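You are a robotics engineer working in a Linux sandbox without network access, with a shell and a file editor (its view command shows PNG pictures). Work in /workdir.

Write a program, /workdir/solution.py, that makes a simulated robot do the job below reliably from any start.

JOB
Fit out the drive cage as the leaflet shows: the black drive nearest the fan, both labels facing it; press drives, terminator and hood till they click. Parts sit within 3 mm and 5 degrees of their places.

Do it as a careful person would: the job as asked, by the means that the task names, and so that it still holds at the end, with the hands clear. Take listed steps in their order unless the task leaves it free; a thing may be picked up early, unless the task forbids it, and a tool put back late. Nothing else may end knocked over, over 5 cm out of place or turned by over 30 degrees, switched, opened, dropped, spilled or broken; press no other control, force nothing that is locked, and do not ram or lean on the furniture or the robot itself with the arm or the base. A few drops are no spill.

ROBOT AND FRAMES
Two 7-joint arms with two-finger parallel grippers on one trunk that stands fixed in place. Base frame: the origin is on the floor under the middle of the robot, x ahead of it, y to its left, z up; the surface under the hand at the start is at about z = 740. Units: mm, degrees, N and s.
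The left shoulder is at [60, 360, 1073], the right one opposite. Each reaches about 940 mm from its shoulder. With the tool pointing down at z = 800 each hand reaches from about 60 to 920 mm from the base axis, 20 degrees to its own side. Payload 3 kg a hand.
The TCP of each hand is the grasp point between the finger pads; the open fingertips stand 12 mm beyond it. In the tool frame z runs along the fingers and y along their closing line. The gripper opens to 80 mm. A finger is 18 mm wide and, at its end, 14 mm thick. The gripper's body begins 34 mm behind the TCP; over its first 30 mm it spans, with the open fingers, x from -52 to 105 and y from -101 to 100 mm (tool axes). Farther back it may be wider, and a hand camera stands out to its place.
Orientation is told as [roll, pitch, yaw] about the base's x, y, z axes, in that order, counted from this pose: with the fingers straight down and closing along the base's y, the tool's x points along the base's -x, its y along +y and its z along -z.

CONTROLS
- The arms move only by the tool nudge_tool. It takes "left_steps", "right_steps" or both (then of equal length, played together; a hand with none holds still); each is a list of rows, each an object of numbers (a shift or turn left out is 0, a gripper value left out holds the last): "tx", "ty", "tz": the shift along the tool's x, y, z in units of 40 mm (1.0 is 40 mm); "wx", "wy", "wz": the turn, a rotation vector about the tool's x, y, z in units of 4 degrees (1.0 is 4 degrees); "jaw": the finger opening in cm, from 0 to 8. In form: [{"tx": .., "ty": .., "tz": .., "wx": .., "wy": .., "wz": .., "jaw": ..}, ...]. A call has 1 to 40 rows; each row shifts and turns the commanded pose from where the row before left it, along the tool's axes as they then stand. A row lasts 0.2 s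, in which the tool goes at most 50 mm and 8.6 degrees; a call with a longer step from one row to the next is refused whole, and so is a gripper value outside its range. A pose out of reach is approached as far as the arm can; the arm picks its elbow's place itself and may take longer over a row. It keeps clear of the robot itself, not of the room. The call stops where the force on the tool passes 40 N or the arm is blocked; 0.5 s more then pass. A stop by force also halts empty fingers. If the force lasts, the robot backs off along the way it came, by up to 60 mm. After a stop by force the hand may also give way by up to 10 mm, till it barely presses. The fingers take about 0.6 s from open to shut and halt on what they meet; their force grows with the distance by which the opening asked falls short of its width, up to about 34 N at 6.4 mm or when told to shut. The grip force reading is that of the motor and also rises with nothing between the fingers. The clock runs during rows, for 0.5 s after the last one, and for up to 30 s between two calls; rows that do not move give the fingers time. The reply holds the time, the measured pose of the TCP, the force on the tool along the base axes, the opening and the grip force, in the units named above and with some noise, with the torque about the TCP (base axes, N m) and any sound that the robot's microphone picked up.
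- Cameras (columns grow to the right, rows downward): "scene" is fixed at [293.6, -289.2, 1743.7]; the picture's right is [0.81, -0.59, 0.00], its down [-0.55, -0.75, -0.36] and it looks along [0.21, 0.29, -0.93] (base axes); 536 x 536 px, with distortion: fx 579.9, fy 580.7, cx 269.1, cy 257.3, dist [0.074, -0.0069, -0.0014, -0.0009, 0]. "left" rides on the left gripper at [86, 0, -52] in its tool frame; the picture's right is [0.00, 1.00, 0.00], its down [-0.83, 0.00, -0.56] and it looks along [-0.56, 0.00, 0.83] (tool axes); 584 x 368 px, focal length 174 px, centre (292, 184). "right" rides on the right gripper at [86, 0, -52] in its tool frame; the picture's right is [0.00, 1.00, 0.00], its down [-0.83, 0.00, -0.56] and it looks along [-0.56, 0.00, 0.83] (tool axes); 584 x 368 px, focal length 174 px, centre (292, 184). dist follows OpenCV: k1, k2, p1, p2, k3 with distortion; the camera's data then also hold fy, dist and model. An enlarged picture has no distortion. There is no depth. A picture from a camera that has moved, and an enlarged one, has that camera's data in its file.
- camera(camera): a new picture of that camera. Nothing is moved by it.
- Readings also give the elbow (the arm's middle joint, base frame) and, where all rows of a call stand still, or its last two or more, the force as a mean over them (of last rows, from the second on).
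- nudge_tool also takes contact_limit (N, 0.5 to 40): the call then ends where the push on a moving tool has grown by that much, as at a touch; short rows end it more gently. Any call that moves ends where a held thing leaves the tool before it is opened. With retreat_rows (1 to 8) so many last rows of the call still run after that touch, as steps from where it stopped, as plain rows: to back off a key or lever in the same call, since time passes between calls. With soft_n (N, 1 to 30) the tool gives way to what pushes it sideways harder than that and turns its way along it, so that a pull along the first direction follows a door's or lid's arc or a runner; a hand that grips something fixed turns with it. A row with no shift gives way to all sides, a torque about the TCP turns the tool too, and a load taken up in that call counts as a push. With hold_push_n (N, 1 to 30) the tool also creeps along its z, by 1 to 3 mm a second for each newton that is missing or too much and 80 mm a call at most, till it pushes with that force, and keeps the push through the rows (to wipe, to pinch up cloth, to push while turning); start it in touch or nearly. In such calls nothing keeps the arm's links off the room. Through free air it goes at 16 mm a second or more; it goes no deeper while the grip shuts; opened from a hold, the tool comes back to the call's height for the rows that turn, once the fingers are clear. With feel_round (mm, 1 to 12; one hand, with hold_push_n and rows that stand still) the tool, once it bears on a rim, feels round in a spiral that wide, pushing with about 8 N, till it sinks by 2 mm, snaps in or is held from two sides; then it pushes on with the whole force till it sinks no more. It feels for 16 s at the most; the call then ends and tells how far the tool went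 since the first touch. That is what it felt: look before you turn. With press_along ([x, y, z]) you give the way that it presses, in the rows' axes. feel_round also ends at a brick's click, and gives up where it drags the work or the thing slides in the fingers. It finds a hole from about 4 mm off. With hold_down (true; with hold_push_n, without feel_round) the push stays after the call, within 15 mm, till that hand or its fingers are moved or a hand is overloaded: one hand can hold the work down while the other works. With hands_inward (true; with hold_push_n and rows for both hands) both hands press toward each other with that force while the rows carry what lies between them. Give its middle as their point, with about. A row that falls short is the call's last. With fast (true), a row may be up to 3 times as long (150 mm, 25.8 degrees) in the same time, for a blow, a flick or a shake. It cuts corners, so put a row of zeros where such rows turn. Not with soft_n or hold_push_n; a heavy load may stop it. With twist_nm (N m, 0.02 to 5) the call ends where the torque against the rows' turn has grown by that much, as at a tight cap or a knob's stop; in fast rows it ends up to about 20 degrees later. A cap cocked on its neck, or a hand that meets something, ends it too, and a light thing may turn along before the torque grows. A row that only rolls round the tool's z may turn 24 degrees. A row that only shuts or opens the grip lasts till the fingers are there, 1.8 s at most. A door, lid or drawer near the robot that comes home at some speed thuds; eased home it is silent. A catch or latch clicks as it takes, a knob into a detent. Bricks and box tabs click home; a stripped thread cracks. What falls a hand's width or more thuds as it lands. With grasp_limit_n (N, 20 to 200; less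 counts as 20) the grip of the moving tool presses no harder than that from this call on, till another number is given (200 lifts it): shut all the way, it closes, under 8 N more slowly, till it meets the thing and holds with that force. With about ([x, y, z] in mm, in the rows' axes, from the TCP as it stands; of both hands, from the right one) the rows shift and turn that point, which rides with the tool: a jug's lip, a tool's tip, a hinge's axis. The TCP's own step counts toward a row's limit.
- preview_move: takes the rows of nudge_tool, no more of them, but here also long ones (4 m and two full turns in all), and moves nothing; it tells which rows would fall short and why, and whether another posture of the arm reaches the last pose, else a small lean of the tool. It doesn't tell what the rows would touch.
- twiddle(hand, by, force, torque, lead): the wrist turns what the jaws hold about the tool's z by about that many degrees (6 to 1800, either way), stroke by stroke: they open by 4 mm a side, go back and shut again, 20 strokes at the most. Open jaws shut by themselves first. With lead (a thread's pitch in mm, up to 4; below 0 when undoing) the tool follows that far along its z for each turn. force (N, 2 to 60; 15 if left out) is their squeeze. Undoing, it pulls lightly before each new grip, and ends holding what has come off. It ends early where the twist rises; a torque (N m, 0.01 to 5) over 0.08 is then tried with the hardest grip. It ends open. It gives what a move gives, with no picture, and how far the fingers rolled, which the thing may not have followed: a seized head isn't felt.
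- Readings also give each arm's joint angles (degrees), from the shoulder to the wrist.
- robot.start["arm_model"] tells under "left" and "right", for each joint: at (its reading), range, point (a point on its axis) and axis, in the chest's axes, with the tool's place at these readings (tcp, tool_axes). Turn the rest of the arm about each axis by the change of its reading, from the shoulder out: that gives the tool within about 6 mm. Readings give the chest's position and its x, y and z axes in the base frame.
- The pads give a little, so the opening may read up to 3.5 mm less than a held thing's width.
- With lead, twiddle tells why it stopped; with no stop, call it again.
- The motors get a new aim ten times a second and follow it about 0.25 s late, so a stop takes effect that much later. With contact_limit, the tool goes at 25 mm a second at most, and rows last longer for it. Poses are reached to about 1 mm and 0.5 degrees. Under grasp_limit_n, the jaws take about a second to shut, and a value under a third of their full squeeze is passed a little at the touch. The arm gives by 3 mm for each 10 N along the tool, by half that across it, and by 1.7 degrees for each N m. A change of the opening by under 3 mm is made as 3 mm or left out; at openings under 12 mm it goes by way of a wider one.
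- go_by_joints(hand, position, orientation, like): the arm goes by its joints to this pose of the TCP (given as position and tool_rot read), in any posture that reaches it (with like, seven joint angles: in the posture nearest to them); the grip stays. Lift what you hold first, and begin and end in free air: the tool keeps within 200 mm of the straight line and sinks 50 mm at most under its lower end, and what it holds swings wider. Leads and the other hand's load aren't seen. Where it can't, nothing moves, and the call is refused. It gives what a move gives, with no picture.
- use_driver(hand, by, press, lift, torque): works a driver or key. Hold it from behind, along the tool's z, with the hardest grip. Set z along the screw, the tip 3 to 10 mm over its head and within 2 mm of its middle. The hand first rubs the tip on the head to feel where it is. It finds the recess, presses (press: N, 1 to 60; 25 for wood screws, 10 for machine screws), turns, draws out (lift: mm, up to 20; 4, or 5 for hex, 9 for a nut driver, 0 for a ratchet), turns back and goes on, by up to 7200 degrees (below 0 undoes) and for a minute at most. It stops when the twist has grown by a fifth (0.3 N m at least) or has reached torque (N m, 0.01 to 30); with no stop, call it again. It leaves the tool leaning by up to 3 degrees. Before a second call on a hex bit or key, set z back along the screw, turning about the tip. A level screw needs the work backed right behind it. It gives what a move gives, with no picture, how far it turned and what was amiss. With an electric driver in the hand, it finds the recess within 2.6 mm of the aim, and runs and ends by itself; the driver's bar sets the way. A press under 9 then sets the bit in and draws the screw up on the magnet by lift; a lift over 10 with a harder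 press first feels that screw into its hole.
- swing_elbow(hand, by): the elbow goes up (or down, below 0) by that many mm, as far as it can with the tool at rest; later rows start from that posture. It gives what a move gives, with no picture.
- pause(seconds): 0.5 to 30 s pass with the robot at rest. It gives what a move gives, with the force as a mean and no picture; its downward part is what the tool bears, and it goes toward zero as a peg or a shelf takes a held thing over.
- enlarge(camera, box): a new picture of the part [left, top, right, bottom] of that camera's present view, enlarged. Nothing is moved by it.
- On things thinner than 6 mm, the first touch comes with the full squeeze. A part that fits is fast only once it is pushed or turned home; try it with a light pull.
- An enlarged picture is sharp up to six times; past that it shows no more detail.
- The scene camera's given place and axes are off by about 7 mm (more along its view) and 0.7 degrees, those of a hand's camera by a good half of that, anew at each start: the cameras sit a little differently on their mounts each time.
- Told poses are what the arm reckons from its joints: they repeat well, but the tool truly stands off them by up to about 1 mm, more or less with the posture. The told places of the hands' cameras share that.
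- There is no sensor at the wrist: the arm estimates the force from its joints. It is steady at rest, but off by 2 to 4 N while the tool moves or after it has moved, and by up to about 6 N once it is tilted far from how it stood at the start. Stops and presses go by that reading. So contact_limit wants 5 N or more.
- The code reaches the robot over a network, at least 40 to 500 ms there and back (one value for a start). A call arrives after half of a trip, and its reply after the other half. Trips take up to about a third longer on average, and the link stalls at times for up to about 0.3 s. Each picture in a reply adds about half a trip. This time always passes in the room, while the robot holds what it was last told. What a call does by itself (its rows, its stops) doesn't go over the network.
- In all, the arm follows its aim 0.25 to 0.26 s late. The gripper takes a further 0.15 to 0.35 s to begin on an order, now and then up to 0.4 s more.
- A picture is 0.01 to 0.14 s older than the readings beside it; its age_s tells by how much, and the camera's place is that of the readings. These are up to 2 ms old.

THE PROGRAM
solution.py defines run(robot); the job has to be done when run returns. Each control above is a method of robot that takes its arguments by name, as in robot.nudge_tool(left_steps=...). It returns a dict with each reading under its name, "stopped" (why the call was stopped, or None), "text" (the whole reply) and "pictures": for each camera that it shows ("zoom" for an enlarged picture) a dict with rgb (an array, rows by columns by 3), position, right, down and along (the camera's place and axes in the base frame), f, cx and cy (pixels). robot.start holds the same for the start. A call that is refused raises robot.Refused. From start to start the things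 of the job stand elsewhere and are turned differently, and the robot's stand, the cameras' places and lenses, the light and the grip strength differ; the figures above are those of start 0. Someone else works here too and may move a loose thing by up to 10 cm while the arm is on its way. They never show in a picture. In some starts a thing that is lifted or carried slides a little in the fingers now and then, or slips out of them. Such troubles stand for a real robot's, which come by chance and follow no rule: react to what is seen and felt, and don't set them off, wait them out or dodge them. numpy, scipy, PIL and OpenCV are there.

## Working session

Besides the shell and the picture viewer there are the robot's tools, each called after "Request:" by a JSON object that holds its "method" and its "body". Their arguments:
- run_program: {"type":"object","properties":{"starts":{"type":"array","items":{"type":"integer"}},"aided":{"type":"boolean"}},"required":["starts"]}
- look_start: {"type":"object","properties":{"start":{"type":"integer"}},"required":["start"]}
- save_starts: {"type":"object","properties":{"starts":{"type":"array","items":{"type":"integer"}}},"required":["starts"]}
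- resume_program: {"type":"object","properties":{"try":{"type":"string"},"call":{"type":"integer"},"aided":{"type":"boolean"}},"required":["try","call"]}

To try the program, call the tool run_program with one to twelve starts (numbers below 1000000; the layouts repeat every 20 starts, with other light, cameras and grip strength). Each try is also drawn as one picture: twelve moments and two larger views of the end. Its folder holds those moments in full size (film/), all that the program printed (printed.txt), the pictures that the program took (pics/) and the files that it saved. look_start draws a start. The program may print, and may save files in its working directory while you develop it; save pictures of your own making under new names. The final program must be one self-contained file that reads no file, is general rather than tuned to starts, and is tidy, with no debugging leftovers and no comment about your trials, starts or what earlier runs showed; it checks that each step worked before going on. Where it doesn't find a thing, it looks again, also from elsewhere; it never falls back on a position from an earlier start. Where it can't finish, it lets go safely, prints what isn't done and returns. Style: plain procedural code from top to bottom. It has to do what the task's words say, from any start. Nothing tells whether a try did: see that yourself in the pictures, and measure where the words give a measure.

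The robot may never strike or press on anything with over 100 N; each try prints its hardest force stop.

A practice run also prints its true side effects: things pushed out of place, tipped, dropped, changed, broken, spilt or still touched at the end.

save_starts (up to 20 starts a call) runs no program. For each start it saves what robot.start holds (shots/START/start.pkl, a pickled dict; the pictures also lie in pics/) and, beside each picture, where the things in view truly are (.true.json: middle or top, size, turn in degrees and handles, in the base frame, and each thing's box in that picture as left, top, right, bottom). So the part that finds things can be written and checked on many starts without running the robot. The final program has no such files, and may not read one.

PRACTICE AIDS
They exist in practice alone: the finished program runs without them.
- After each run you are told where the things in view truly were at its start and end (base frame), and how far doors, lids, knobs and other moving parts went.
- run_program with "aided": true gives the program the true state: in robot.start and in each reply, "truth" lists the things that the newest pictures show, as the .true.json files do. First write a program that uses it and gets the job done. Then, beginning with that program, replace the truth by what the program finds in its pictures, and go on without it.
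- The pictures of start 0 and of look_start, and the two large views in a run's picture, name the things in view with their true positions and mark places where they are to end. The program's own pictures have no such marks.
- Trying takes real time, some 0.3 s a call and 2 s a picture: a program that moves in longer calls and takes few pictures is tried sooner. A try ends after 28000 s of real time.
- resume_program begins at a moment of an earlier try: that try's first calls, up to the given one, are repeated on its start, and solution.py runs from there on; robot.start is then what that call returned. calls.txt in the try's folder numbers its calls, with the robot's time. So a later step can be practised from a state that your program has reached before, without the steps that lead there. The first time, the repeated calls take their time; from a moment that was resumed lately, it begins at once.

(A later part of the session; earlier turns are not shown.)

```bash
cd /workdir && ls && wc -l p*.py hooks.py debug.py build.py && cat build.py && cat hooks.py
```

```text
DROPS
ONLY
__pycache__
bak020
bak_c6a
bak_c7a
bak_c8a
build.py
c1.py
c2.py
c3.py
c4.py
c5.py
c6.py
c7.py
crop.py
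d1.py
d2.py
d3.py
d4.py
d5.py
d6.py
debug.py
dev.py
dg.py
e.py
e1.py
e2.py
e3.py
ed.py
f.sh
fit1.py
fit2.py
fit3.py
fit4.py
found_a.pkl
found_b.pkl
geo.py
hooks.py
lg.py
loc.py
lost.pkl
lost.py
main.py
mm.sh
models.py
mont.py
mv.py
o1.txt
o2.txt
ov.py
p1_shapes.py
p2_vision.py
p3_motion.py
p4_plan.py
p5_job.py
pics
q1.py
q2.py
q3.py
r1.py
r2.py
refit.py
rk.py
rp.py
runs
shots
solution.py
sp.py
st.py
start0
t.py
t2.py
t3.py
t4.py
t5.py
t6.py
tp.py
tp2.py
tp3.py
tp4.py
tr.py
truth.py
tv.py
tv2.py
tv3.py
tv4.py
v
vis.py
x1.pkl
x2.pkl
x3.pkl
x4.pkl
  257 p1_shapes.py
  280 p2_vision.py
  247 p3_motion.py
  480 p4_plan.py
  309 p5_job.py
   84 hooks.py
   63 debug.py
    5 build.py
 1725 total
import sys
src=''.join(open(f'/workdir/{f}').read() for f in('p1_shapes.py','p2_vision.py','p3_motion.py','p4_plan.py','p5_job.py'))
open('/workdir/main.py','w').write(src)
open('/workdir/solution.py','w').write(src+(open('/workdir/debug.py').read() if sys.argv[1]=='dev' else ''))
compile(open('/workdir/solution.py').read(),'solution.py','exec')
def _snap(tag):
    pickle.dump(copy.deepcopy(dict(ARMS=ARMS, WORLD=WORLD, BASE=BASE, CLICKED=CLICKED, HINTS=HINTS, keep={k: NOW.get(k) for k in ("clicks", "wall", "back")})), open(f"state_{DBG['calls']}.pkl", "wb")); return tag
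def _sag(h): return "sag", round(posture(h, tool(h))[0][2] - NOW[h + "_elbow"][2]), np.array(NOW[h + "_joint angles"]).round().astype(int).tolist()
_trace("best_match", None, lambda r, shape, g, *a, **k: (_name(shape), len(g), None if r[0] is None else _st(r[0]), round(float(r[1]), 2)), 1)
_trace("calibrate", lambda h: h, lambda r, h: (untwist(ARMS[h]["mount"]), _st(WORLD["cage"]), NOW.get("residual")))
_trace("take_stock", lambda h, n, a: n)
_trace("discover", lambda h, n, *a: n)
def _tru(name, pose):
    TN = {'rail':'guide rail','fan':'fan cassette','filter':'dust filter','terminator':'terminator','hood':'cage hood','black drive':'black disk drive','silver drive':'silver disk drive'}
    c = outline(name, pose).mean(0); T = [t for t in NOW.get("truth") or [] if t["name"] == TN[kind(name)] and "centre" in t]
    if not T: return "no truth"
    t = min(T, key=lambda t: np.linalg.norm(c - t["centre"]))
    return f"err {c - t['centre']} tilt {np.degrees(np.arccos(pose[2, 2])):.0f}/{t.get('tilt')} at {c.round()} zrow {pose[2, :3]}"
_trace("seek", lambda n: n, lambda r, n: _tru(n, WORLD[n]))
_trace("inspect", None, lambda r, n, p: r)
_trace("ranked", None, lambda r, n, g, *a: (len(g), [(round(float(x), 2), _tru(n, p)[:44]) for p, x in r[:4]]), 1)
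_trace("drag", lambda n: n, lambda r, n: _tru(n, WORLD[n]))
_trace("way_up", None, lambda r, *a: r)
_trace("next_leg", None, lambda r, n, g: _snap("no way") if not r[0] else (_snap(""), r[0]["hand"], "cost", round(float(r[0]["cost"]), 1), "w", round(float(r[0]["width"])), "skew", untwist(inv(r[0]["after"]) @ r[0]["before"])[3:], "lean", [round(float(np.degrees(np.arccos(-(p @ r[0]["after"])[2, 2])))) for p in (WORLD[n], pose_of(r[1][0]) @ r[1][1])], "to", r[1][0], _st(r[1][1]), "tool on part", _st(r[0]["after"] @ DOWN)))
_trace("measure", None, lambda r, h, b, s: _tru(ARMS[h]["held"], tool(h) @ ARMS[h]["grip"]))
_trace("straighten", None, lambda r, h: _sag(h)) if 0 else None
_trace("put_back", lambda h: h)
_trace("install", lambda n, *a: _snap("=========== " + n))
_trace("pick", None, lambda r, n, w, g: (lambda h: (h, "w", NOW[h + "_width"], "F", NOW[h + "_force"], _st(inv(ARMS[h]["grip"]) @ DOWN), *_sag(h)))(w["hand"]))
_trace("align", None, lambda r, h, b, s: (untwist(inv(pose_of(b) @ s) @ tool(h) @ ARMS[h]["grip"]), *_sag(h)))
_trace("insert", None, lambda r, h, b, s: untwist(inv(pose_of(b) @ s) @ tool(h) @ ARMS[h]["grip"]))
_trace("press", None, lambda r, h, *a: (untwist(inv(WORLD["cage"] @ SEATS[ARMS[h]["held"]]) @ tool(h) @ ARMS[h]["grip"]), NOW[h + "_force"]))
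_trace("bear", None, lambda r, h, f: (np.round(NOW[h + "_force"] - f, 1), round(f[2]), untwist(inv(ARMS[h]["goal"]) @ tool(h) @ ARMS[h]["grip"])))
_trace("seated", None, lambda r, *a: r)
_trace("sink", None, lambda r, *a: round(r, 1))
FRAC = (.7, 1.05)
# ---- practice drops: /workdir/DROPS holds a python expression -> set of names, given rng
if os.path.exists("/workdir/DROPS"):
    _follow, _insert, _wake = follow, insert, wake
    def wake(robot):
        _wake(robot)
        DBG["rng"] = rng = np.random.default_rng(int(abs(hash(tuple(np.round(robot.start["pictures"]["left"]["position"], 2)))) % 2**31))
        DBG["drops"] = set(eval(open("/workdir/DROPS").read(), dict(globals(), rng=rng))); L("DROPS", DBG["drops"])
    def insert(hand, base, seat):
        if ARMS[hand]["held"] in DBG.get("drops", ()):
            DBG["drops"].remove(ARMS[hand]["held"]); DBG["frac"] = DBG["rng"].uniform(*FRAC)
        return _insert(hand, base, seat)
    def follow(hand, poses, jaw=None, **o):
        if DBG.get("frac") and ARMS[hand]["held"]:
            k = min(int(DBG.pop("frac") * len(poses)), len(poses)); L("DROP at row", k, "of", len(poses))
            poses = (list(poses) + [poses[-1]] * 4)[:k + 4]; arm = ARMS[hand]
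            for first in range(0, len(poses), 40):
                batch = poses[first:first + 40]
                rows = [dict(zip(("tx", "ty", "tz", "wx", "wy", "wz"), (untwist(inv(a) @ b) / (40, 40, 40, 4, 4, 4)).tolist())) for a, b in zip([arm["aim"]] + batch, batch)]
                if first <= k - 1 < first + 40: rows[k - 1 - first]["jaw"] = min(arm["width"] / 10 + .8, 8)
                st = call("nudge_tool", **{hand + "_steps": rows})["stopped"]; arm["aim"] = tool(hand) if st else batch[-1]
                if st: break
            return _follow(hand, [arm["aim"]], 0)
        return _follow(hand, poses, jaw, **o)

if os.path.exists("/workdir/ONLY"):
    _fit_out = fit_out
    def fit_out(to_do):
        to_do[:] = eval(open("/workdir/ONLY").read()); return _fit_out(to_do)
import builtins, warnings
warnings.filterwarnings("ignore", message="Gimbal")
def print(*a):
    L("PRINT", *a)
    if not str(a[0]).startswith("Trouble"): builtins.print(*a)
def restore(path):
    NOW.update(robot.start, robot=robot); S = pickle.load(open(path, "rb"))
    for h in ARMS: ARMS[h]["aim"] = tool(h)
    for k in ("WORLD", "BASE", "HINTS"): globals()[k].update(S[k])
    CLICKED.update(S["CLICKED"]); NOW.update(S["keep"])
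    for h in ARMS: ARMS[h].update({k: v for k, v in S["ARMS"][h].items() if k != "aim"})
_glide = glide
def glide(hand, poses, jaw=None):
    try: _glide(hand, poses, jaw)
    except Trouble as e:
        if "arrive" in str(e): L("GLIDE", hand, "want", _st(poses[-1] @ DOWN), "is", _st(tool(hand) @ DOWN), NOW[hand + "_joint angles"], NOW[hand + "_force"], posture(hand, poses[-1])[2:], NOW["text"][:300])
        raise
if os.path.exists("/workdir/DROPS"):
    _attempt = attempt; DBG["fails"] = {}
    def attempt(step, *a):
        if _attempt(step, *a): return True
        if a[0] in ARMS: return False
        DBG["fails"][a[0]] = DBG["fails"].get(a[0], 0) + 1
        if DBG["fails"][a[0]] >= (2 if "drive" in a[0] else 5): L("GIVEUP", a[0]); return True
        return False
```

```bash
cd /workdir && cat p1_shapes.py
```

```text
"""Fit out the drive cage: rails, silver drive, black drive, fan, filter, terminator, hood.

Every thing is a small set of bevelled blocks. Its pose is found by laying the edges of these blocks on the
edges in the hand cameras' pictures. Poses are 4 x 4 matrices in the base frame; units are mm, degrees and N.
"""
import functools
import itertools

import cv2
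import numpy as np
from scipy.optimize import least_squares, linear_sum_assignment
from scipy.spatial.transform import Rotation

# ---------------------------------------------------------------------------------------------- poses


def frame(at=(0, 0, 0), angles=(0, 0, 0)):
    pose = np.eye(4)
    pose[:3, :3] = Rotation.from_euler("xyz", angles, degrees=True).as_matrix()
    pose[:3, 3] = at
    return pose


def twist(step):
    """The pose for a shift and a rotation vector."""
    pose = frame(step[:3])
    pose[:3, :3] = Rotation.from_rotvec(step[3:], degrees=True).as_matrix()
    return pose


def untwist(pose):
    return np.r_[pose[:3, 3], Rotation.from_matrix(pose[:3, :3]).as_rotvec(degrees=True)]


def raised(pose, by, up=(0, 0, 1)):
    return frame(np.multiply(by, up)) @ pose


def carry(pose, points):
    points = np.asarray(points, float)
    return points @ pose[..., :3, :3].swapaxes(-1, -2) + (pose[:, None, :3, 3] if pose.ndim > 2 else pose[:3, 3])


def unit(vectors):
    return vectors / np.maximum(np.linalg.norm(vectors, axis=-1, keepdims=True), 1e-9)


def dot(first, second):
    return (first * second).sum(-1, keepdims=True)


def wrap(angle):
    return (angle + 180) % 360 - 180


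def heading(pose):
    return np.degrees(np.arctan2(pose[..., 1, 0], pose[..., 0, 0]))


inv = np.linalg.inv
DOWN, HALF_TURN = frame(angles=(0, 180, 0)), frame(angles=(0, 0, 180))
LOT = np.random.default_rng(0)

# --------------------------------------------------------------------------------------------- shapes

TABLE = 740.0
GREY, SLATE, CREAM, WHITE = (175, 175, 175), (85, 85, 90), (190, 186, 165), (210, 207, 195)
GREEN, STEEL, ORANGE, BLACK = (60, 85, 68), (105, 135, 155), (150, 78, 42), (50, 50, 51)
SILVER, TEAL, NAVY, PAPER = (185, 185, 185), (75, 145, 130), (85, 110, 155), (235, 232, 225)
MESH, BOARD = (120, 121, 124), (48, 115, 66)


def block(x, y, z, colour, bevel=(0, 0, 0, 0), rise=0):
    """A box; over its top `rise` mm the sides at x[0], x[1], y[0] and y[1] draw in by `bevel`."""
    inset = [*(bevel[:2] if x[0] < x[1] else bevel[1::-1]), *(bevel[2:] if y[0] < y[1] else bevel[:1:-1])]
    body = [[*sorted(x), *sorted(y), z[0], z[1] - rise, 0, 0, 0, 0, *colour]]
    return body + ([[*sorted(x), *sorted(y), z[1] - rise, z[1], *inset, *colour]] if rise else [])


def slab(size, z, colour, at=(0, 0)):
    return block(at[0] + np.array([-.5, .5]) * size[0], at[1] + np.array([-.5, .5]) * size[1], z, colour)


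def walls(outer, inner, z, colour, at=(0, 0), bevel=0, rise=0):
    (x, y), (a, b), (c, d) = at, np.divide(outer, 2), np.divide(inner, 2)
    blocks = []
    for s in (-1, 1):
        blocks += block((x + s * c, x + s * a), (y - b, y + b), z, colour, (0, bevel, bevel, bevel), rise)
        blocks += block((x - a, x + a), (y + s * d, y + s * b), z, colour, (bevel, bevel, 0, bevel), rise)
    return blocks


def cage_blocks():
    """The origin is on the table under the middle of the drive well; the fan is towards -y."""
    blocks = slab((220, 178), (0, 6), SLATE, (25, -32)) + slab((111.2, 94), (6, 12), GREEN)
    blocks += walls((117.3, 100), (111.2, 93.8), (6, 144.9), CREAM, bevel=1.3, rise=2)
    blocks += walls((124.2, 107), (116, 99), (133.8, 136.8), CREAM)
    for bay in (-25, 25):
        blocks += walls((64.7, 25.7), (47, 8), (12, 19.2), SLATE, (0, bay + 5.2))
        for s, t in itertools.product((-1, 1), (-1, 1)):
            blocks += block((s * 44.5, s * 55.6), (bay + t * 16.9, bay + t * 19.7), (12, 143.9), SLATE,
                            (0, 0, 1.2, 0), 2)
            blocks += block((s * 44.5, s * 47), (bay + t * 14.4, bay + t * 16.9), (12, 143.9), SLATE,
                            (0, 1.2, 0, 0), 2)
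    for s in (-1, 1):
        blocks += block((s * 40.4, s * 43.6), (-50, -93.3), (6, 109.7), SLATE, (1.25, 0, 0, 0), 2)
        for y, bevel in (((-50, -54.6), (0, 1.25)), ((-80.3, -83.5), (1, 1)), ((-90.1, -93.3), (1.25, 0))):
            blocks += block((s * 35.6, s * 40.4), y, (44.7, 109.7), SLATE, (0, 0, *bevel), 2)
    blocks += block((-40.4, 40.4), (-93.3, -50), (39, 44.7), SLATE)
    blocks += slab((26, 61.8), (6, 11.5), GREEN, (108.2, -87))
    blocks += walls((14.7, 48.9), (8, 42.2), (11.5, 21.5), WHITE, (108.2, -87))
    return blocks + slab((70.3, 13.2), (6, 6.3), WHITE, (0, -108)) + slab((44.2, 8.2), (6, 6.3), WHITE, (108.2, -46.9))


def rail_holder_blocks():
    blocks = slab((210.3, 180), (0, 8.6), STEEL) + block((-103.2, 103.2), (85.4, 89.1), (8.6, 26.9), STEEL)
    for x in (-78.3, -26.1, 26.1, 78.3):
        blocks += walls((14.9, 39.9), (10.1, 35.2), (8.6, 43.2), STEEL, (x, 38.1))
    blocks += walls((87.4, 32.1), (83, 27.7), (8.6, 23.1), STEEL, (-52.2, -50.2))
    return blocks + walls((87.4, 12.6), (83, 8.2), (8.6, 31.1), STEEL, (52.2, -50.2))


def drive_holder_blocks():
    blocks = slab((200, 250.5), (0, 8.2), STEEL) + block((-98.2, 98.2), (120.7, 124.4), (8.2, 26.2), STEEL)
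    for y in (24.1, 84.3):
        blocks += walls((109.1, 33.5), (104.2, 28.4), (8.2, 48.7), STEEL, (-30.1, y))
    return blocks + walls((16.7, 51.3), (7.8, 42.6), (8.2, 17.7), STEEL, (72.2, -40.1))


def rail_blocks():
    """The groove opens towards +x."""
    blocks = block((-4, 0), (-13.4, 13.4), (0, 146), ORANGE, (0, 2.2, 1.4, 1.4), 3.6)
    for s in (-1, 1):
        blocks += block((-4, 4), (s * 13.4, s * 16.5), (0, 127.8), ORANGE, (0, 0, 2, 0), 2.3)
    return blocks


def drive_blocks(colour):
    """The label faces -y; the plug hangs below the origin."""
    return (slab((101.6, 26), (0, 147), colour) + block((-39.1, 39.1), (-13.1, -13), (33.8, 134), PAPER)
            + block((-44, 44), (13, 13.1), (4, 74), BOARD) + slab((46, 7), (-7, 0), BLACK, (0, 5.2)))


def filter_blocks():
    blocks = slab((80, 6), (0, 7), WHITE) + slab((80, 6), (73, 80), WHITE) + slab((29.6, 5.7), (80, 102), WHITE)
    for x, width in ((-36.5, 7), (-11, 2), (11, 2), (36.5, 7)):
        blocks += slab((width, 6), (7, 73), WHITE, (x, 0))
    return blocks + slab((66, 4), (7, 73), MESH)


def solid(blocks):
    """The faces of the blocks as planes, and points along the edges that stand out, with their directions."""
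    rows = np.array(blocks, float)
    corners = np.array([[(b[i] + k * (1 - 2 * i) * b[6 + i], b[2 + j] + k * (1 - 2 * j) * b[8 + j], b[4 + k])
                         for k, j, i in itertools.product((0, 1), repeat=3)] for b in rows])
    normals = np.zeros((len(rows), 6, 3))
    for side in range(6):
        normals[:, side, side // 2] = 2 * (side % 2) - 1
    normals[:, :4, 2] = rows[:, 6:10] / (rows[:, 5] - rows[:, 4])[:, None]
    normals = unit(normals)
    shape = dict(normals=normals, offsets=np.einsum("bfc,bkc->bfk", normals, corners).max(2), colours=rows[:, 10:],
                 lows=corners.min(1), highs=corners.max(1), low=corners.min((0, 1)), high=corners.max((0, 1)))
    points, along = [], []
    for box, (a, bit) in itertools.product(corners, itertools.product(range(8), (1, 2, 4))):
        edge = box[a | bit] - box[a]
        length = np.linalg.norm(edge)
        if length > 1.2:
            count = max(1, int(length / (1.5 + length / 60)))
            points += [box[a] + edge * (i + .5) / count for i in range(count)]
            along += [edge / length] * count
    points, along = np.array(points), np.array(along)
    u = unit(np.cross(along, (.37, .51, .77)))
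    buried = sum(distance(shape, points + .03 * (np.cos(a) * u + np.sin(a) * np.cross(along, u))) < 0
                 for a in np.arange(24) * np.pi / 12)
    return dict(shape, points=points[buried < 12], along=along[buried < 12])


def distance(shape, points):
    """About how far the points lie outside the shape."""
    above = shape["normals"].transpose(1, 0, 2) @ points.T - shape["offsets"].T[:, :, None]
    return above.max(0).min(0)


@functools.cache
def gripper(opening):
    """The hand with its camera and fingers, in the tool frame; all but the fingers with some room to spare."""
    blocks = (slab((54, 208), (-105, -33), GREY) + block((-57, -25), (-23, 23), (-83, -42), GREY)
              + block((25, 80), (-9, 9), (-108, -67), GREY) + block((69, 113), (-19, 19), (-91, -46), GREY)
              + slab((100, 100), (-250, -105), GREY) + slab((64, 204), (-148, -105), GREY))
    return solid(blocks + finger_blocks(opening, 0))


def finger_blocks(opening, margin):
    blocks = []
    for s in (-1, 1):
        pad = s * (opening / 2 - margin / 3)
        blocks += block((-9 - margin, 9 + margin), (pad, s * (opening / 2 + 14.5 + margin)), (-10, 12 + margin), BLACK)
        blocks += block((-10.5 - margin, 10.5 + margin), (pad + s * 6, s * (opening / 2 + 29 + margin)), (-36, -8), GREY,
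                        (0, 0, 0, 13), 16)
    return blocks


SHAPES = {
    "cage": solid(cage_blocks()),
    "rail holder": solid(rail_holder_blocks()),
    "drive holder": solid(drive_holder_blocks()),
    "rail": solid(rail_blocks()),
    "silver drive": solid(drive_blocks(SILVER)),
    "black drive": solid(drive_blocks(BLACK)),
    "fan": solid(slab((80.4, 25.2), (0, 79.3), BLACK) + slab((29.8, 10.9), (79.3, 101.5), BLACK)),
    "filter": solid(filter_blocks()),
    "terminator": solid(slab((15, 47.1), (0, 30.6), TEAL) + slab((5.7, 39.7), (-6.2, 0), SILVER)),
    "hood": solid(walls((124, 106.8), (118, 100.8), (0, 32), NAVY) + slab((124, 106.8), (32, 34.3), NAVY)
                  + slab((58.2, 11.8), (34.3, 53.6), BLACK)),
}


STOCK = {
    "rail holder": {**{f"rail {i + 1}": frame((x, 38.1, 9.6), (0, 0, 180 * (x > 0)))
                       for i, x in enumerate((-78.3, -26.1, 26.1, 78.3))},
                    "fan": frame((-52.2, -50.2, 9.6)), "filter": frame((52.2, -50.2, 9.6))},
    "drive holder": {"silver drive": frame((-30.1, 84.3, 17.6)), "black drive": frame((-30.1, 24.1, 17.6)),
                     "terminator": frame((72.2, -40.1, 19.4)), "hood": frame((-30, -65, 9.4))},
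}


def joined(pieces):
    """One shape made of several, each with its pose."""
    normals = [shape["normals"] @ pose[:3, :3].T for shape, pose in pieces]
    points = np.concatenate([carry(pose, shape["points"]) for shape, pose in pieces])
    return dict(normals=np.concatenate(normals), points=points, low=points.min(0), high=points.max(0),
                offsets=np.concatenate([shape["offsets"] + n @ pose[:3, 3] for n, (shape, pose) in zip(normals, pieces)]),
                along=np.concatenate([shape["along"] @ pose[:3, :3].T for shape, pose in pieces]),
                colours=np.concatenate([shape["colours"] for shape, _ in pieces]))


def kind(name):
    return name.rstrip(" 1234")


def shape_of(name):
    return SHAPES[kind(name)]


def standing(pose, height=TABLE):
    """The pose, set upright at this height."""
    return frame((*pose[:2, 3], height), (0, 0, heading(pose)))


def middle_of(shape):
    return (shape["low"] + shape["high"]) / 2


def outline(name, pose):
    """The corners of the box round a thing."""
    return carry(pose, list(itertools.product(*zip(shape_of(name)["low"], shape_of(name)["high"]))))
```

```bash
cd /workdir && cat p2_vision.py
```

```text
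# --------------------------------------------------------------------------------------------- vision


def tint(colours):
    return np.log((colours[..., ::2] + 14) / (colours[..., 1:2] + 14))


def prepare(shot, pose, screen):
    """A picture with its gradients. `screen` lists the shapes, with poses, that ride in front of the camera."""
    image = cv2.GaussianBlur(shot["rgb"].astype(np.float32), (0, 0), .8)
    slopes = [cv2.Sobel(image, -1, *axis, scale=1 / 8) for axis in ((1, 0), (0, 1))]
    grain = np.percentile(np.sqrt((slopes[0] ** 2 + slopes[1] ** 2).mean(2)), 35)
    faint = .008 * cv2.GaussianBlur(image.mean(2), (0, 0), 2) + 1.7 * np.float32(grain) + .1
    return dict(rgb=shot["rgb"], slopes=slopes, faint=faint, tint=tint(image), pose=pose, screen=screen, f=shot["f"],
                centre=np.array([shot["cx"], shot["cy"]]) - .5, size=np.array(shot["rgb"].shape[1::-1]))


def project(picture, points):
    local = carry(inv(picture["pose"]), points)
    return picture["centre"] + picture["f"] * local[..., :2] / np.maximum(local[..., 2:], 1)


def rays_through(picture, pixels):
    return unit(np.c_[(pixels - picture["centre"]) / picture["f"], np.ones(len(pixels))]) @ picture["pose"][:3, :3].T


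def sample(image, pixels):
    return cv2.remap(image, pixels.astype(np.float32), None, cv2.INTER_LINEAR, borderMode=cv2.BORDER_CONSTANT)


def cast(scene, origin, rays):
    """How far each ray goes into the scene, and the colour and normal of the face that it meets."""
    depth, face = np.full(len(rays), np.inf), np.full((len(rays), 6), np.nan)
    for shape, pose in scene:
        middle = carry(pose, middle_of(shape)) - origin
        radius = np.linalg.norm(shape["high"] - shape["low"]) / 2
        near = np.flatnonzero(np.linalg.norm(np.cross(rays, middle), axis=1) < radius)
        normals = shape["normals"] @ pose[:3, :3].T
        gap = (shape["offsets"] + normals @ (pose[:3, 3] - origin)).astype(np.float32)
        slope = (normals @ rays[near].T + 1e-9).astype(np.float32)
        length = gap[:, :, None] / slope
        entries = np.where(slope < 0, length, 0)
        enter, leave = entries.max(1), np.where(slope < 0, np.inf, length).min(1)
        enter[(enter > leave) | (enter <= 0)] = np.inf
        hit = np.flatnonzero(enter.min(0) < depth[near])
        first = enter[:, hit].argmin(0)
        depth[near[hit]] = enter[first, hit]
        face[near[hit]] = np.c_[shape["colours"][first], normals[first, entries[first, :, hit].argmax(1)]]
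    return depth, face


def edges_in(picture, shape, pose, scene):
    """The edge points that should show: place, pixel, normal in the picture, the colours on both sides, weight."""
    eye, scene = picture["pose"][:3, 3], scene + picture["screen"] + [(shape, pose)]
    points, along = carry(pose, shape["points"]), shape["along"] @ pose[:3, :3].T
    pixels = project(picture, points)
    tangent = project(picture, points + along) - pixels
    span = np.linalg.norm(points - eye, axis=1)
    square = np.minimum(np.linalg.norm(tangent, axis=1) * span / picture["f"], 1)
    keep = np.flatnonzero((np.abs(pixels - picture["size"] / 2) < picture["size"] / 2 - 4).all(1) & (square > .1))
    keep = keep[np.linspace(0, len(keep) - 1, min(len(keep), 2200)).astype(int)]
    keep = keep[cast(scene, eye, unit(points[keep] - eye))[0] > span[keep] - .3]
    normal = unit(tangent[keep]) @ [[0, 1], [-1, 0]]
    beside = (pixels[keep] + np.multiply.outer((-2, -.3, .3, 2), normal)).reshape(-1, 2)
    faces = cast(scene, eye, rays_through(picture, beside))[1].reshape(4, len(keep), 6)
    change = (np.abs(np.diff(np.log(faces[..., :3] + 14), axis=0)).mean(2)
              + .2 * np.linalg.norm(np.diff(faces[..., 3:], axis=0), axis=2))
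    own, crowd = np.nan_to_num(change[1], nan=.5) + .03, np.nan_to_num(change[::2]).sum(0)
    weight = square[keep] * np.clip(own / .5, .3, 1) * own / (own + 2 * crowd)
    return points[keep], pixels[keep], normal, faces[::3, :, :3], weight


def matches(picture, pixels, normal, colours, reach):
    """The clearest fitting edges of the picture across each point: their offsets in pixels and their strengths."""
    offsets = np.arange(-reach, reach + 1.)
    tangent = normal @ [[0, 1], [-1, 0]]
    spots = pixels[:, None] + offsets[:, None] * normal[:, None]
    gx, gy = (sum(sample(s, spots + k * tangent[:, None]) for k in (-1.5, 0, 1.5)) / 3 for s in picture["slopes"])
    across, along = (gx * v[:, :1, None] + gy * v[:, 1:, None] for v in (normal, tangent))
    size = np.sqrt((across ** 2).mean(2))
    clear = np.maximum(size - 1.5 * np.sqrt((along ** 2).mean(2)), 0) ** 2
    strength = clear / (clear + sample(picture["faint"], spots) ** 2 + 1e-6)
    step = np.nan_to_num((colours[1] - colours[0]) / (colours.mean((0, 2))[:, None] + 14))
    agree = (unit(across) * unit(step)[:, None]).sum(2)
    strength *= 1 - np.clip(np.linalg.norm(step, axis=1, keepdims=True) - .7, 0, .7) * np.clip(.3 - agree, 0, 1)
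    for side, wanted in zip((-2.5, 2.5), tint(colours)):
        miss = np.linalg.norm(sample(picture["tint"], spots + side * normal[:, None]) - wanted[:, None], axis=2)
        allowed = .3 + .3 * np.linalg.norm(wanted, axis=1, keepdims=True)
        strength *= .3 + .7 / (1 + np.nan_to_num(miss / allowed) ** 6)
    before, peak, after = size[:, :-2], size[:, 1:-1], size[:, 2:]
    strength = strength[:, 1:-1] * (peak > before) * (peak >= after)
    place = offsets[1:-1] + np.clip((after - before) / np.maximum(4 * peak - 2 * after - 2 * before, 1e-9), -.5, .5)
    best = np.argsort(-strength, axis=1)[:, :6]
    return np.take_along_axis(place, best, 1), np.take_along_axis(strength, best, 1)


def fit(shape, guess, pictures, scene, spread, axes=None):
    """Lay the shape's edges on those of the pictures; gives the pose and the share of edges found.

    `spread` is the doubt about the guess, as three shifts and three turns in the frame `axes`.
    """
    if axes is None:
        axes = guess @ frame(middle_of(shape))
    spread, total, share = np.array(spread, float), np.zeros(6), 0
    for scale in (1, .2, .05):
        moved = [axes @ twist(total + nudge) @ inv(axes) for nudge in np.r_[np.zeros((1, 6)), np.diag(spread) / 100]]
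        parts = []
        for picture in pictures:
            points, pixels, normal, colours, weight = edges_in(picture, shape, moved[0] @ guess, scene)
            if len(points):
                rate = np.stack([((project(picture, carry(m @ inv(moved[0]), points)) - pixels) * normal).sum(1) * 100
                                 for m in moved[1:]], 1)
                reach = int(np.clip(2.5 * scale * np.linalg.norm(rate, axis=1).max(), 7, 70))
                places, strengths = matches(picture, pixels, normal, colours, reach)
                grain = np.maximum(.3 * picture["f"] / np.linalg.norm(points - picture["pose"][:3, 3], axis=1), 1)
                parts.append((rate / grain[:, None], weight, places / grain[:, None], strengths))
        if sum(part[1].sum() for part in parts) < 6:
            return guess, 0
        change, share = best_change(*map(np.concatenate, zip(*parts)), total / spread, scale)
        total += change * spread
    return axes @ twist(total) @ inv(axes) @ guess, share / np.mean([picture["clarity"] for picture in pictures])


def best_change(rate, weight, places, strengths, gone, scale):
    """The change of pose, in units of its doubt, that puts most points on edges: drawn by lot, then refined."""
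    def agreement(changes, width, rows=slice(None)):
        miss = places[rows] - (changes @ rate[rows].T)[:, :, None]
        return strengths[rows] * np.exp(-.5 * (miss / width) ** 2), miss

    def share(changes, width, rows=slice(None)):
        return agreement(changes, width, rows)[0].max(2) @ weight[rows] / weight[rows].sum()

    # Points that alone pin down some direction count for more than those of a long edge.
    leverage = (rate @ inv((rate.T * weight) @ rate / weight.sum() + np.eye(6) / 20) * rate).sum(1)
    weight = weight * np.sqrt(leverage + .5)
    width = max(1.5, .18 * scale * np.linalg.norm(rate, axis=1).mean())
    changes = np.zeros((1, 6))
    if scale > .1:
        drawn = np.random.default_rng(0).normal(size=(int(2000 * scale), 6)) * scale
        merit = share(drawn, width, slice(None, None, 1 + len(rate) // 200))
        changes = np.r_[changes, drawn[np.argsort(-merit)[:int(4 + 16 * scale)]]]
    for width in np.r_[np.geomspace(width, 1, 8), .9, .9]:
        pull, miss = agreement(changes, width)
        trust = pull * (weight * 120 / weight.sum() / width ** 2)[:, None] / (pull.sum(2, keepdims=True) + .2)
        normal = (rate.T * trust.sum(2)[:, None]) @ rate + np.eye(6)
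        changes += np.linalg.solve(normal, ((trust * miss).sum(2) @ rate - changes - gone)[:, :, None])[:, :, 0]
    shares = share(changes, 1.2)
    best = np.argmax(shares - .003 * ((changes + gone) ** 2).sum(1))
    return changes[best], shares[best]


def search(shape, height, picture, around, radius, count):
    """Likely poses of an upright shape with its origin at this height, by its level edges as seen from above."""
    above = np.array([0, 0, 1e4])
    span = np.linalg.norm(shape["points"] - above, axis=1)
    top = np.flatnonzero((cast([(shape, np.eye(4))], above, unit(shape["points"] - above))[0] > span - 3)
                         & (np.abs(shape["along"][:, 2]) < .01))
    top = top[np.linspace(0, len(top) - 1, min(len(top), 200)).astype(int)]
    points, lengthwise = shape["points"][top], np.abs(shape["along"][top, 0]) > .5
    extent = np.linalg.norm(points[:, :2], axis=1).max()
    cell = np.clip(extent / 55, 1.2, 2.5)
    inner, rim = int(radius / cell), int(extent / cell) + 2
    grid = np.stack(np.meshgrid(*[np.arange(-inner - rim, inner + rim + 1) * cell] * 2), 2) + around[:2]
    levels = np.round(points[:, 2] / 3).astype(int)
    layers = {}
    for level in set(levels):
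        spots = project(picture, np.dstack([grid, np.full(grid.shape[:2], height + 3. * level)]))
        gx, gy = (sample(s, spots) for s in picture["slopes"])
        dx, dy = (gx * d[..., :1] + gy * d[..., 1:] for d in np.gradient(spots, axis=(1, 0)))
        turn, power = ((dx + 1j * dy) ** 2).sum(2), (gx ** 2 + gy ** 2).mean(2)
        clear = power / (power + 4 * sample(picture["faint"], spots) ** 2 + 1e-6)
        layers[level] = (clear * turn / (np.abs(turn) + 1e-12)).astype(np.complex64)
    found = []
    for yaw in np.arange(0, 360, 3):
        score, answers = np.zeros((2 * inner + 1,) * 2, np.float32), {}
        for level, layer in layers.items():
            aligned = (layer * np.complex64(np.exp(-2j * np.radians(yaw)))).real
            for flag in (False, True):
                answer = np.maximum(-aligned if flag else aligned, 0)
                answers[level, flag] = cv2.dilate(answer * answer * answer, np.ones((3, 3)))
        shifts = np.round(carry(frame(angles=(0, 0, yaw)), points)[:, :2] / cell).astype(int) + rim
        for (x, y), level, flag in zip(shifts, levels, lengthwise):
            score += answers[level, flag][y:y + len(score), x:x + len(score)]
        score = cv2.GaussianBlur(score, (0, 0), .8)
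        for y, x in np.argwhere((score == cv2.dilate(score, np.ones((9, 9)))) & (score > .6 * score.max())):
            found.append((score[y, x], yaw, *grid[y + rim, x + rim]))
    poses = []
    for _, yaw, x, y in sorted(found, reverse=True):
        if all(np.hypot(*(pose[:2, 3] - (x, y))) > 10 or abs(wrap(heading(pose) - yaw)) > 15 for pose in poses):
            poses.append(frame((x, y, height), (0, 0, yaw)))
        if len(poses) == count:
            break
    return poses


def likeness(picture, colours, scene):
    """At half size: how much more each pixel looks like each colour than like the known scene; the scene's depth."""
    image = np.log(cv2.resize(picture["rgb"].astype(np.float32), None, None, .5, .5, cv2.INTER_AREA) + 14)
    rays = rays_through(picture, np.argwhere(image[..., 0])[:, ::-1] * 2 + .5)
    hits = [cast(scene + picture["screen"], picture["pose"][:3, 3], some) for some in np.array_split(rays, 8)]
    depth, face = (np.concatenate(part).reshape(*image.shape[:2], -1) for part in zip(*hits))
    bare = np.isinf(depth[..., 0])
    face[bare] = (*GREY, 0, 0, 1)
    image -= np.median(image[bare], 0) - np.log(np.add(GREY, 14))

    def odds(colour, shade):
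        wanted = np.log(colour + 14)
        miss, doubt = image - wanted, .025 + .2 * wanted.std(-1)
        return np.exp(-.5 * ((miss.mean(2) - shade) / .35) ** 2 - .5 * (miss.std(2) / doubt) ** 2)

    known, maps = odds(face[..., :3], .55 * face[..., 5] - .5) + .05, []
    for colour in colours:
        expected = cv2.dilate((face[..., :3] == colour).all(2).astype(np.uint8), np.ones((3, 3)))
        maps.append(np.minimum(.6 - known / (odds(colour, -.1) + known), 1 - expected))
    return np.array(maps), depth[..., 0]


def skin(shape):
    """Points spread over a shape's faces, counted from its middle, with their colours and normals."""
    size, samples = shape["high"] - shape["low"], []
    for way in np.r_[np.eye(3), -np.eye(3)]:
        rays = unit(size * LOT.uniform(-.5, .5, (int(70 / abs(size @ way) / (1 / size).sum()) + 3, 3)) - 3e3 * way)
        depth, face = cast([(shape, np.eye(4))], middle_of(shape) + 3e3 * way, rays)
        met = np.isfinite(depth)
        samples.append(np.c_[3e3 * way + rays[met] * depth[met, None], face[met]])
    return np.split(np.concatenate(samples), 3, axis=1)


def locate(shape, pictures, scene, around, radius, count):
    """Likely poses of a shape that may lie anyhow: those at which it covers blots of its colours in all pictures."""
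    half = (shape["high"] - shape["low"]) / 2
    points, colours, normals = skin(shape)
    colours, paint, counts = np.unique(colours, axis=0, return_inverse=True, return_counts=True)
    ring = np.array([p for p in itertools.product((-1, -.6, 0, .6, 1), repeat=3) if (np.abs(p) == 1).sum() == 2])
    ring = ring * half + np.trunc(ring) * 5
    views = [(picture, *likeness(picture, colours, scene)) for picture in pictures]

    def read(picture, maps, depth, spots, layer=0):
        x, y = np.moveaxis(np.round(project(picture, spots) / 2 - .25).astype(int), -1, 0)
        inside = (x >= 0) & (y >= 0) & (x < depth.shape[1]) & (y < depth.shape[0])
        x, y, span = x * inside, y * inside, np.linalg.norm(spots - picture["pose"][:3, 3], axis=-1)
        return maps[layer, y, x] * inside * (depth[y, x] > span - 3)

    def merit(states):
        axes = Rotation.from_rotvec(states[:, 3:]).as_matrix()
        spots, beside = (local @ axes.transpose(0, 2, 1) + states[:, None, :3] for local in (points, ring))
        astray = np.abs(states[:, :2] - around[:2]).max(1) - radius
        total = -np.maximum(TABLE - 1 - spots[..., 2].min(1), astray).clip(0) / 10
        for picture, maps, depth in views:
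            eye = (picture["pose"][:3, 3] - states[:, None, :3]) @ axes
            facing = np.maximum(unit(eye[:, 0]) @ normals.T, 0)
            ends = [(side * half - eye) / (ring - eye) for side in (-1, 1)]
            outside = np.minimum(*ends).max(2) > np.maximum(*ends).min(2)
            total += (read(picture, maps, depth, spots, paint.ravel()) * facing).sum(1) / 50
            total -= (read(picture, np.maximum(maps.max(0), 0)[None], depth, beside) * outside).sum(1) / 40
        return total

    cloud, odds = LOT.uniform((-radius, -radius, 0), (radius, radius, 200), (300000, 3)) + (*around[:2], TABLE), 0
    for picture, maps, depth in views:
        blots = cv2.blur(maps[counts > len(points) / 8].max(0), (3, 3))
        too_wide = np.ones([int(np.median(half) * picture["f"] / 250) + 6] * 2)
        odds += read(picture, (blots - cv2.morphologyEx(blots, cv2.MORPH_OPEN, too_wide).clip(0))[None], depth, cloud)
    odds = odds.clip(0) ** 3 + 1e-9
    states = np.c_[LOT.choice(cloud, 1500, p=odds / odds.sum()), Rotation.from_quat(LOT.normal(size=(1500, 4))).as_rotvec()]
    merits = merit(states)
    for step in np.geomspace(18, 1.5, 90):
        change = LOT.normal(size=states.shape) * LOT.uniform(0, 1.2 * step, (len(states), 1))
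        turns = Rotation.from_rotvec(change[:, 3:] * 1.3 / np.linalg.norm(half)) * Rotation.from_rotvec(states[:, 3:])
        tried = np.c_[states[:, :3] + change[:, :3], turns.as_rotvec()]
        scores = merit(tried)
        states, merits = np.where((scores > merits)[:, None], tried, states), np.maximum(scores, merits)
        keep = np.argsort(-merits)[:int(len(merits) * .97) + 3]
        states, merits = states[keep], merits[keep]
    best = []
    for state in states:
        if len(best) < count and all(np.linalg.norm((state - other)[:3]) > 15 for other in best):
            best.append(state)
    return [twist(np.r_[state[:3], np.degrees(state[3:])]) @ frame(-middle_of(shape)) for state in best]
```

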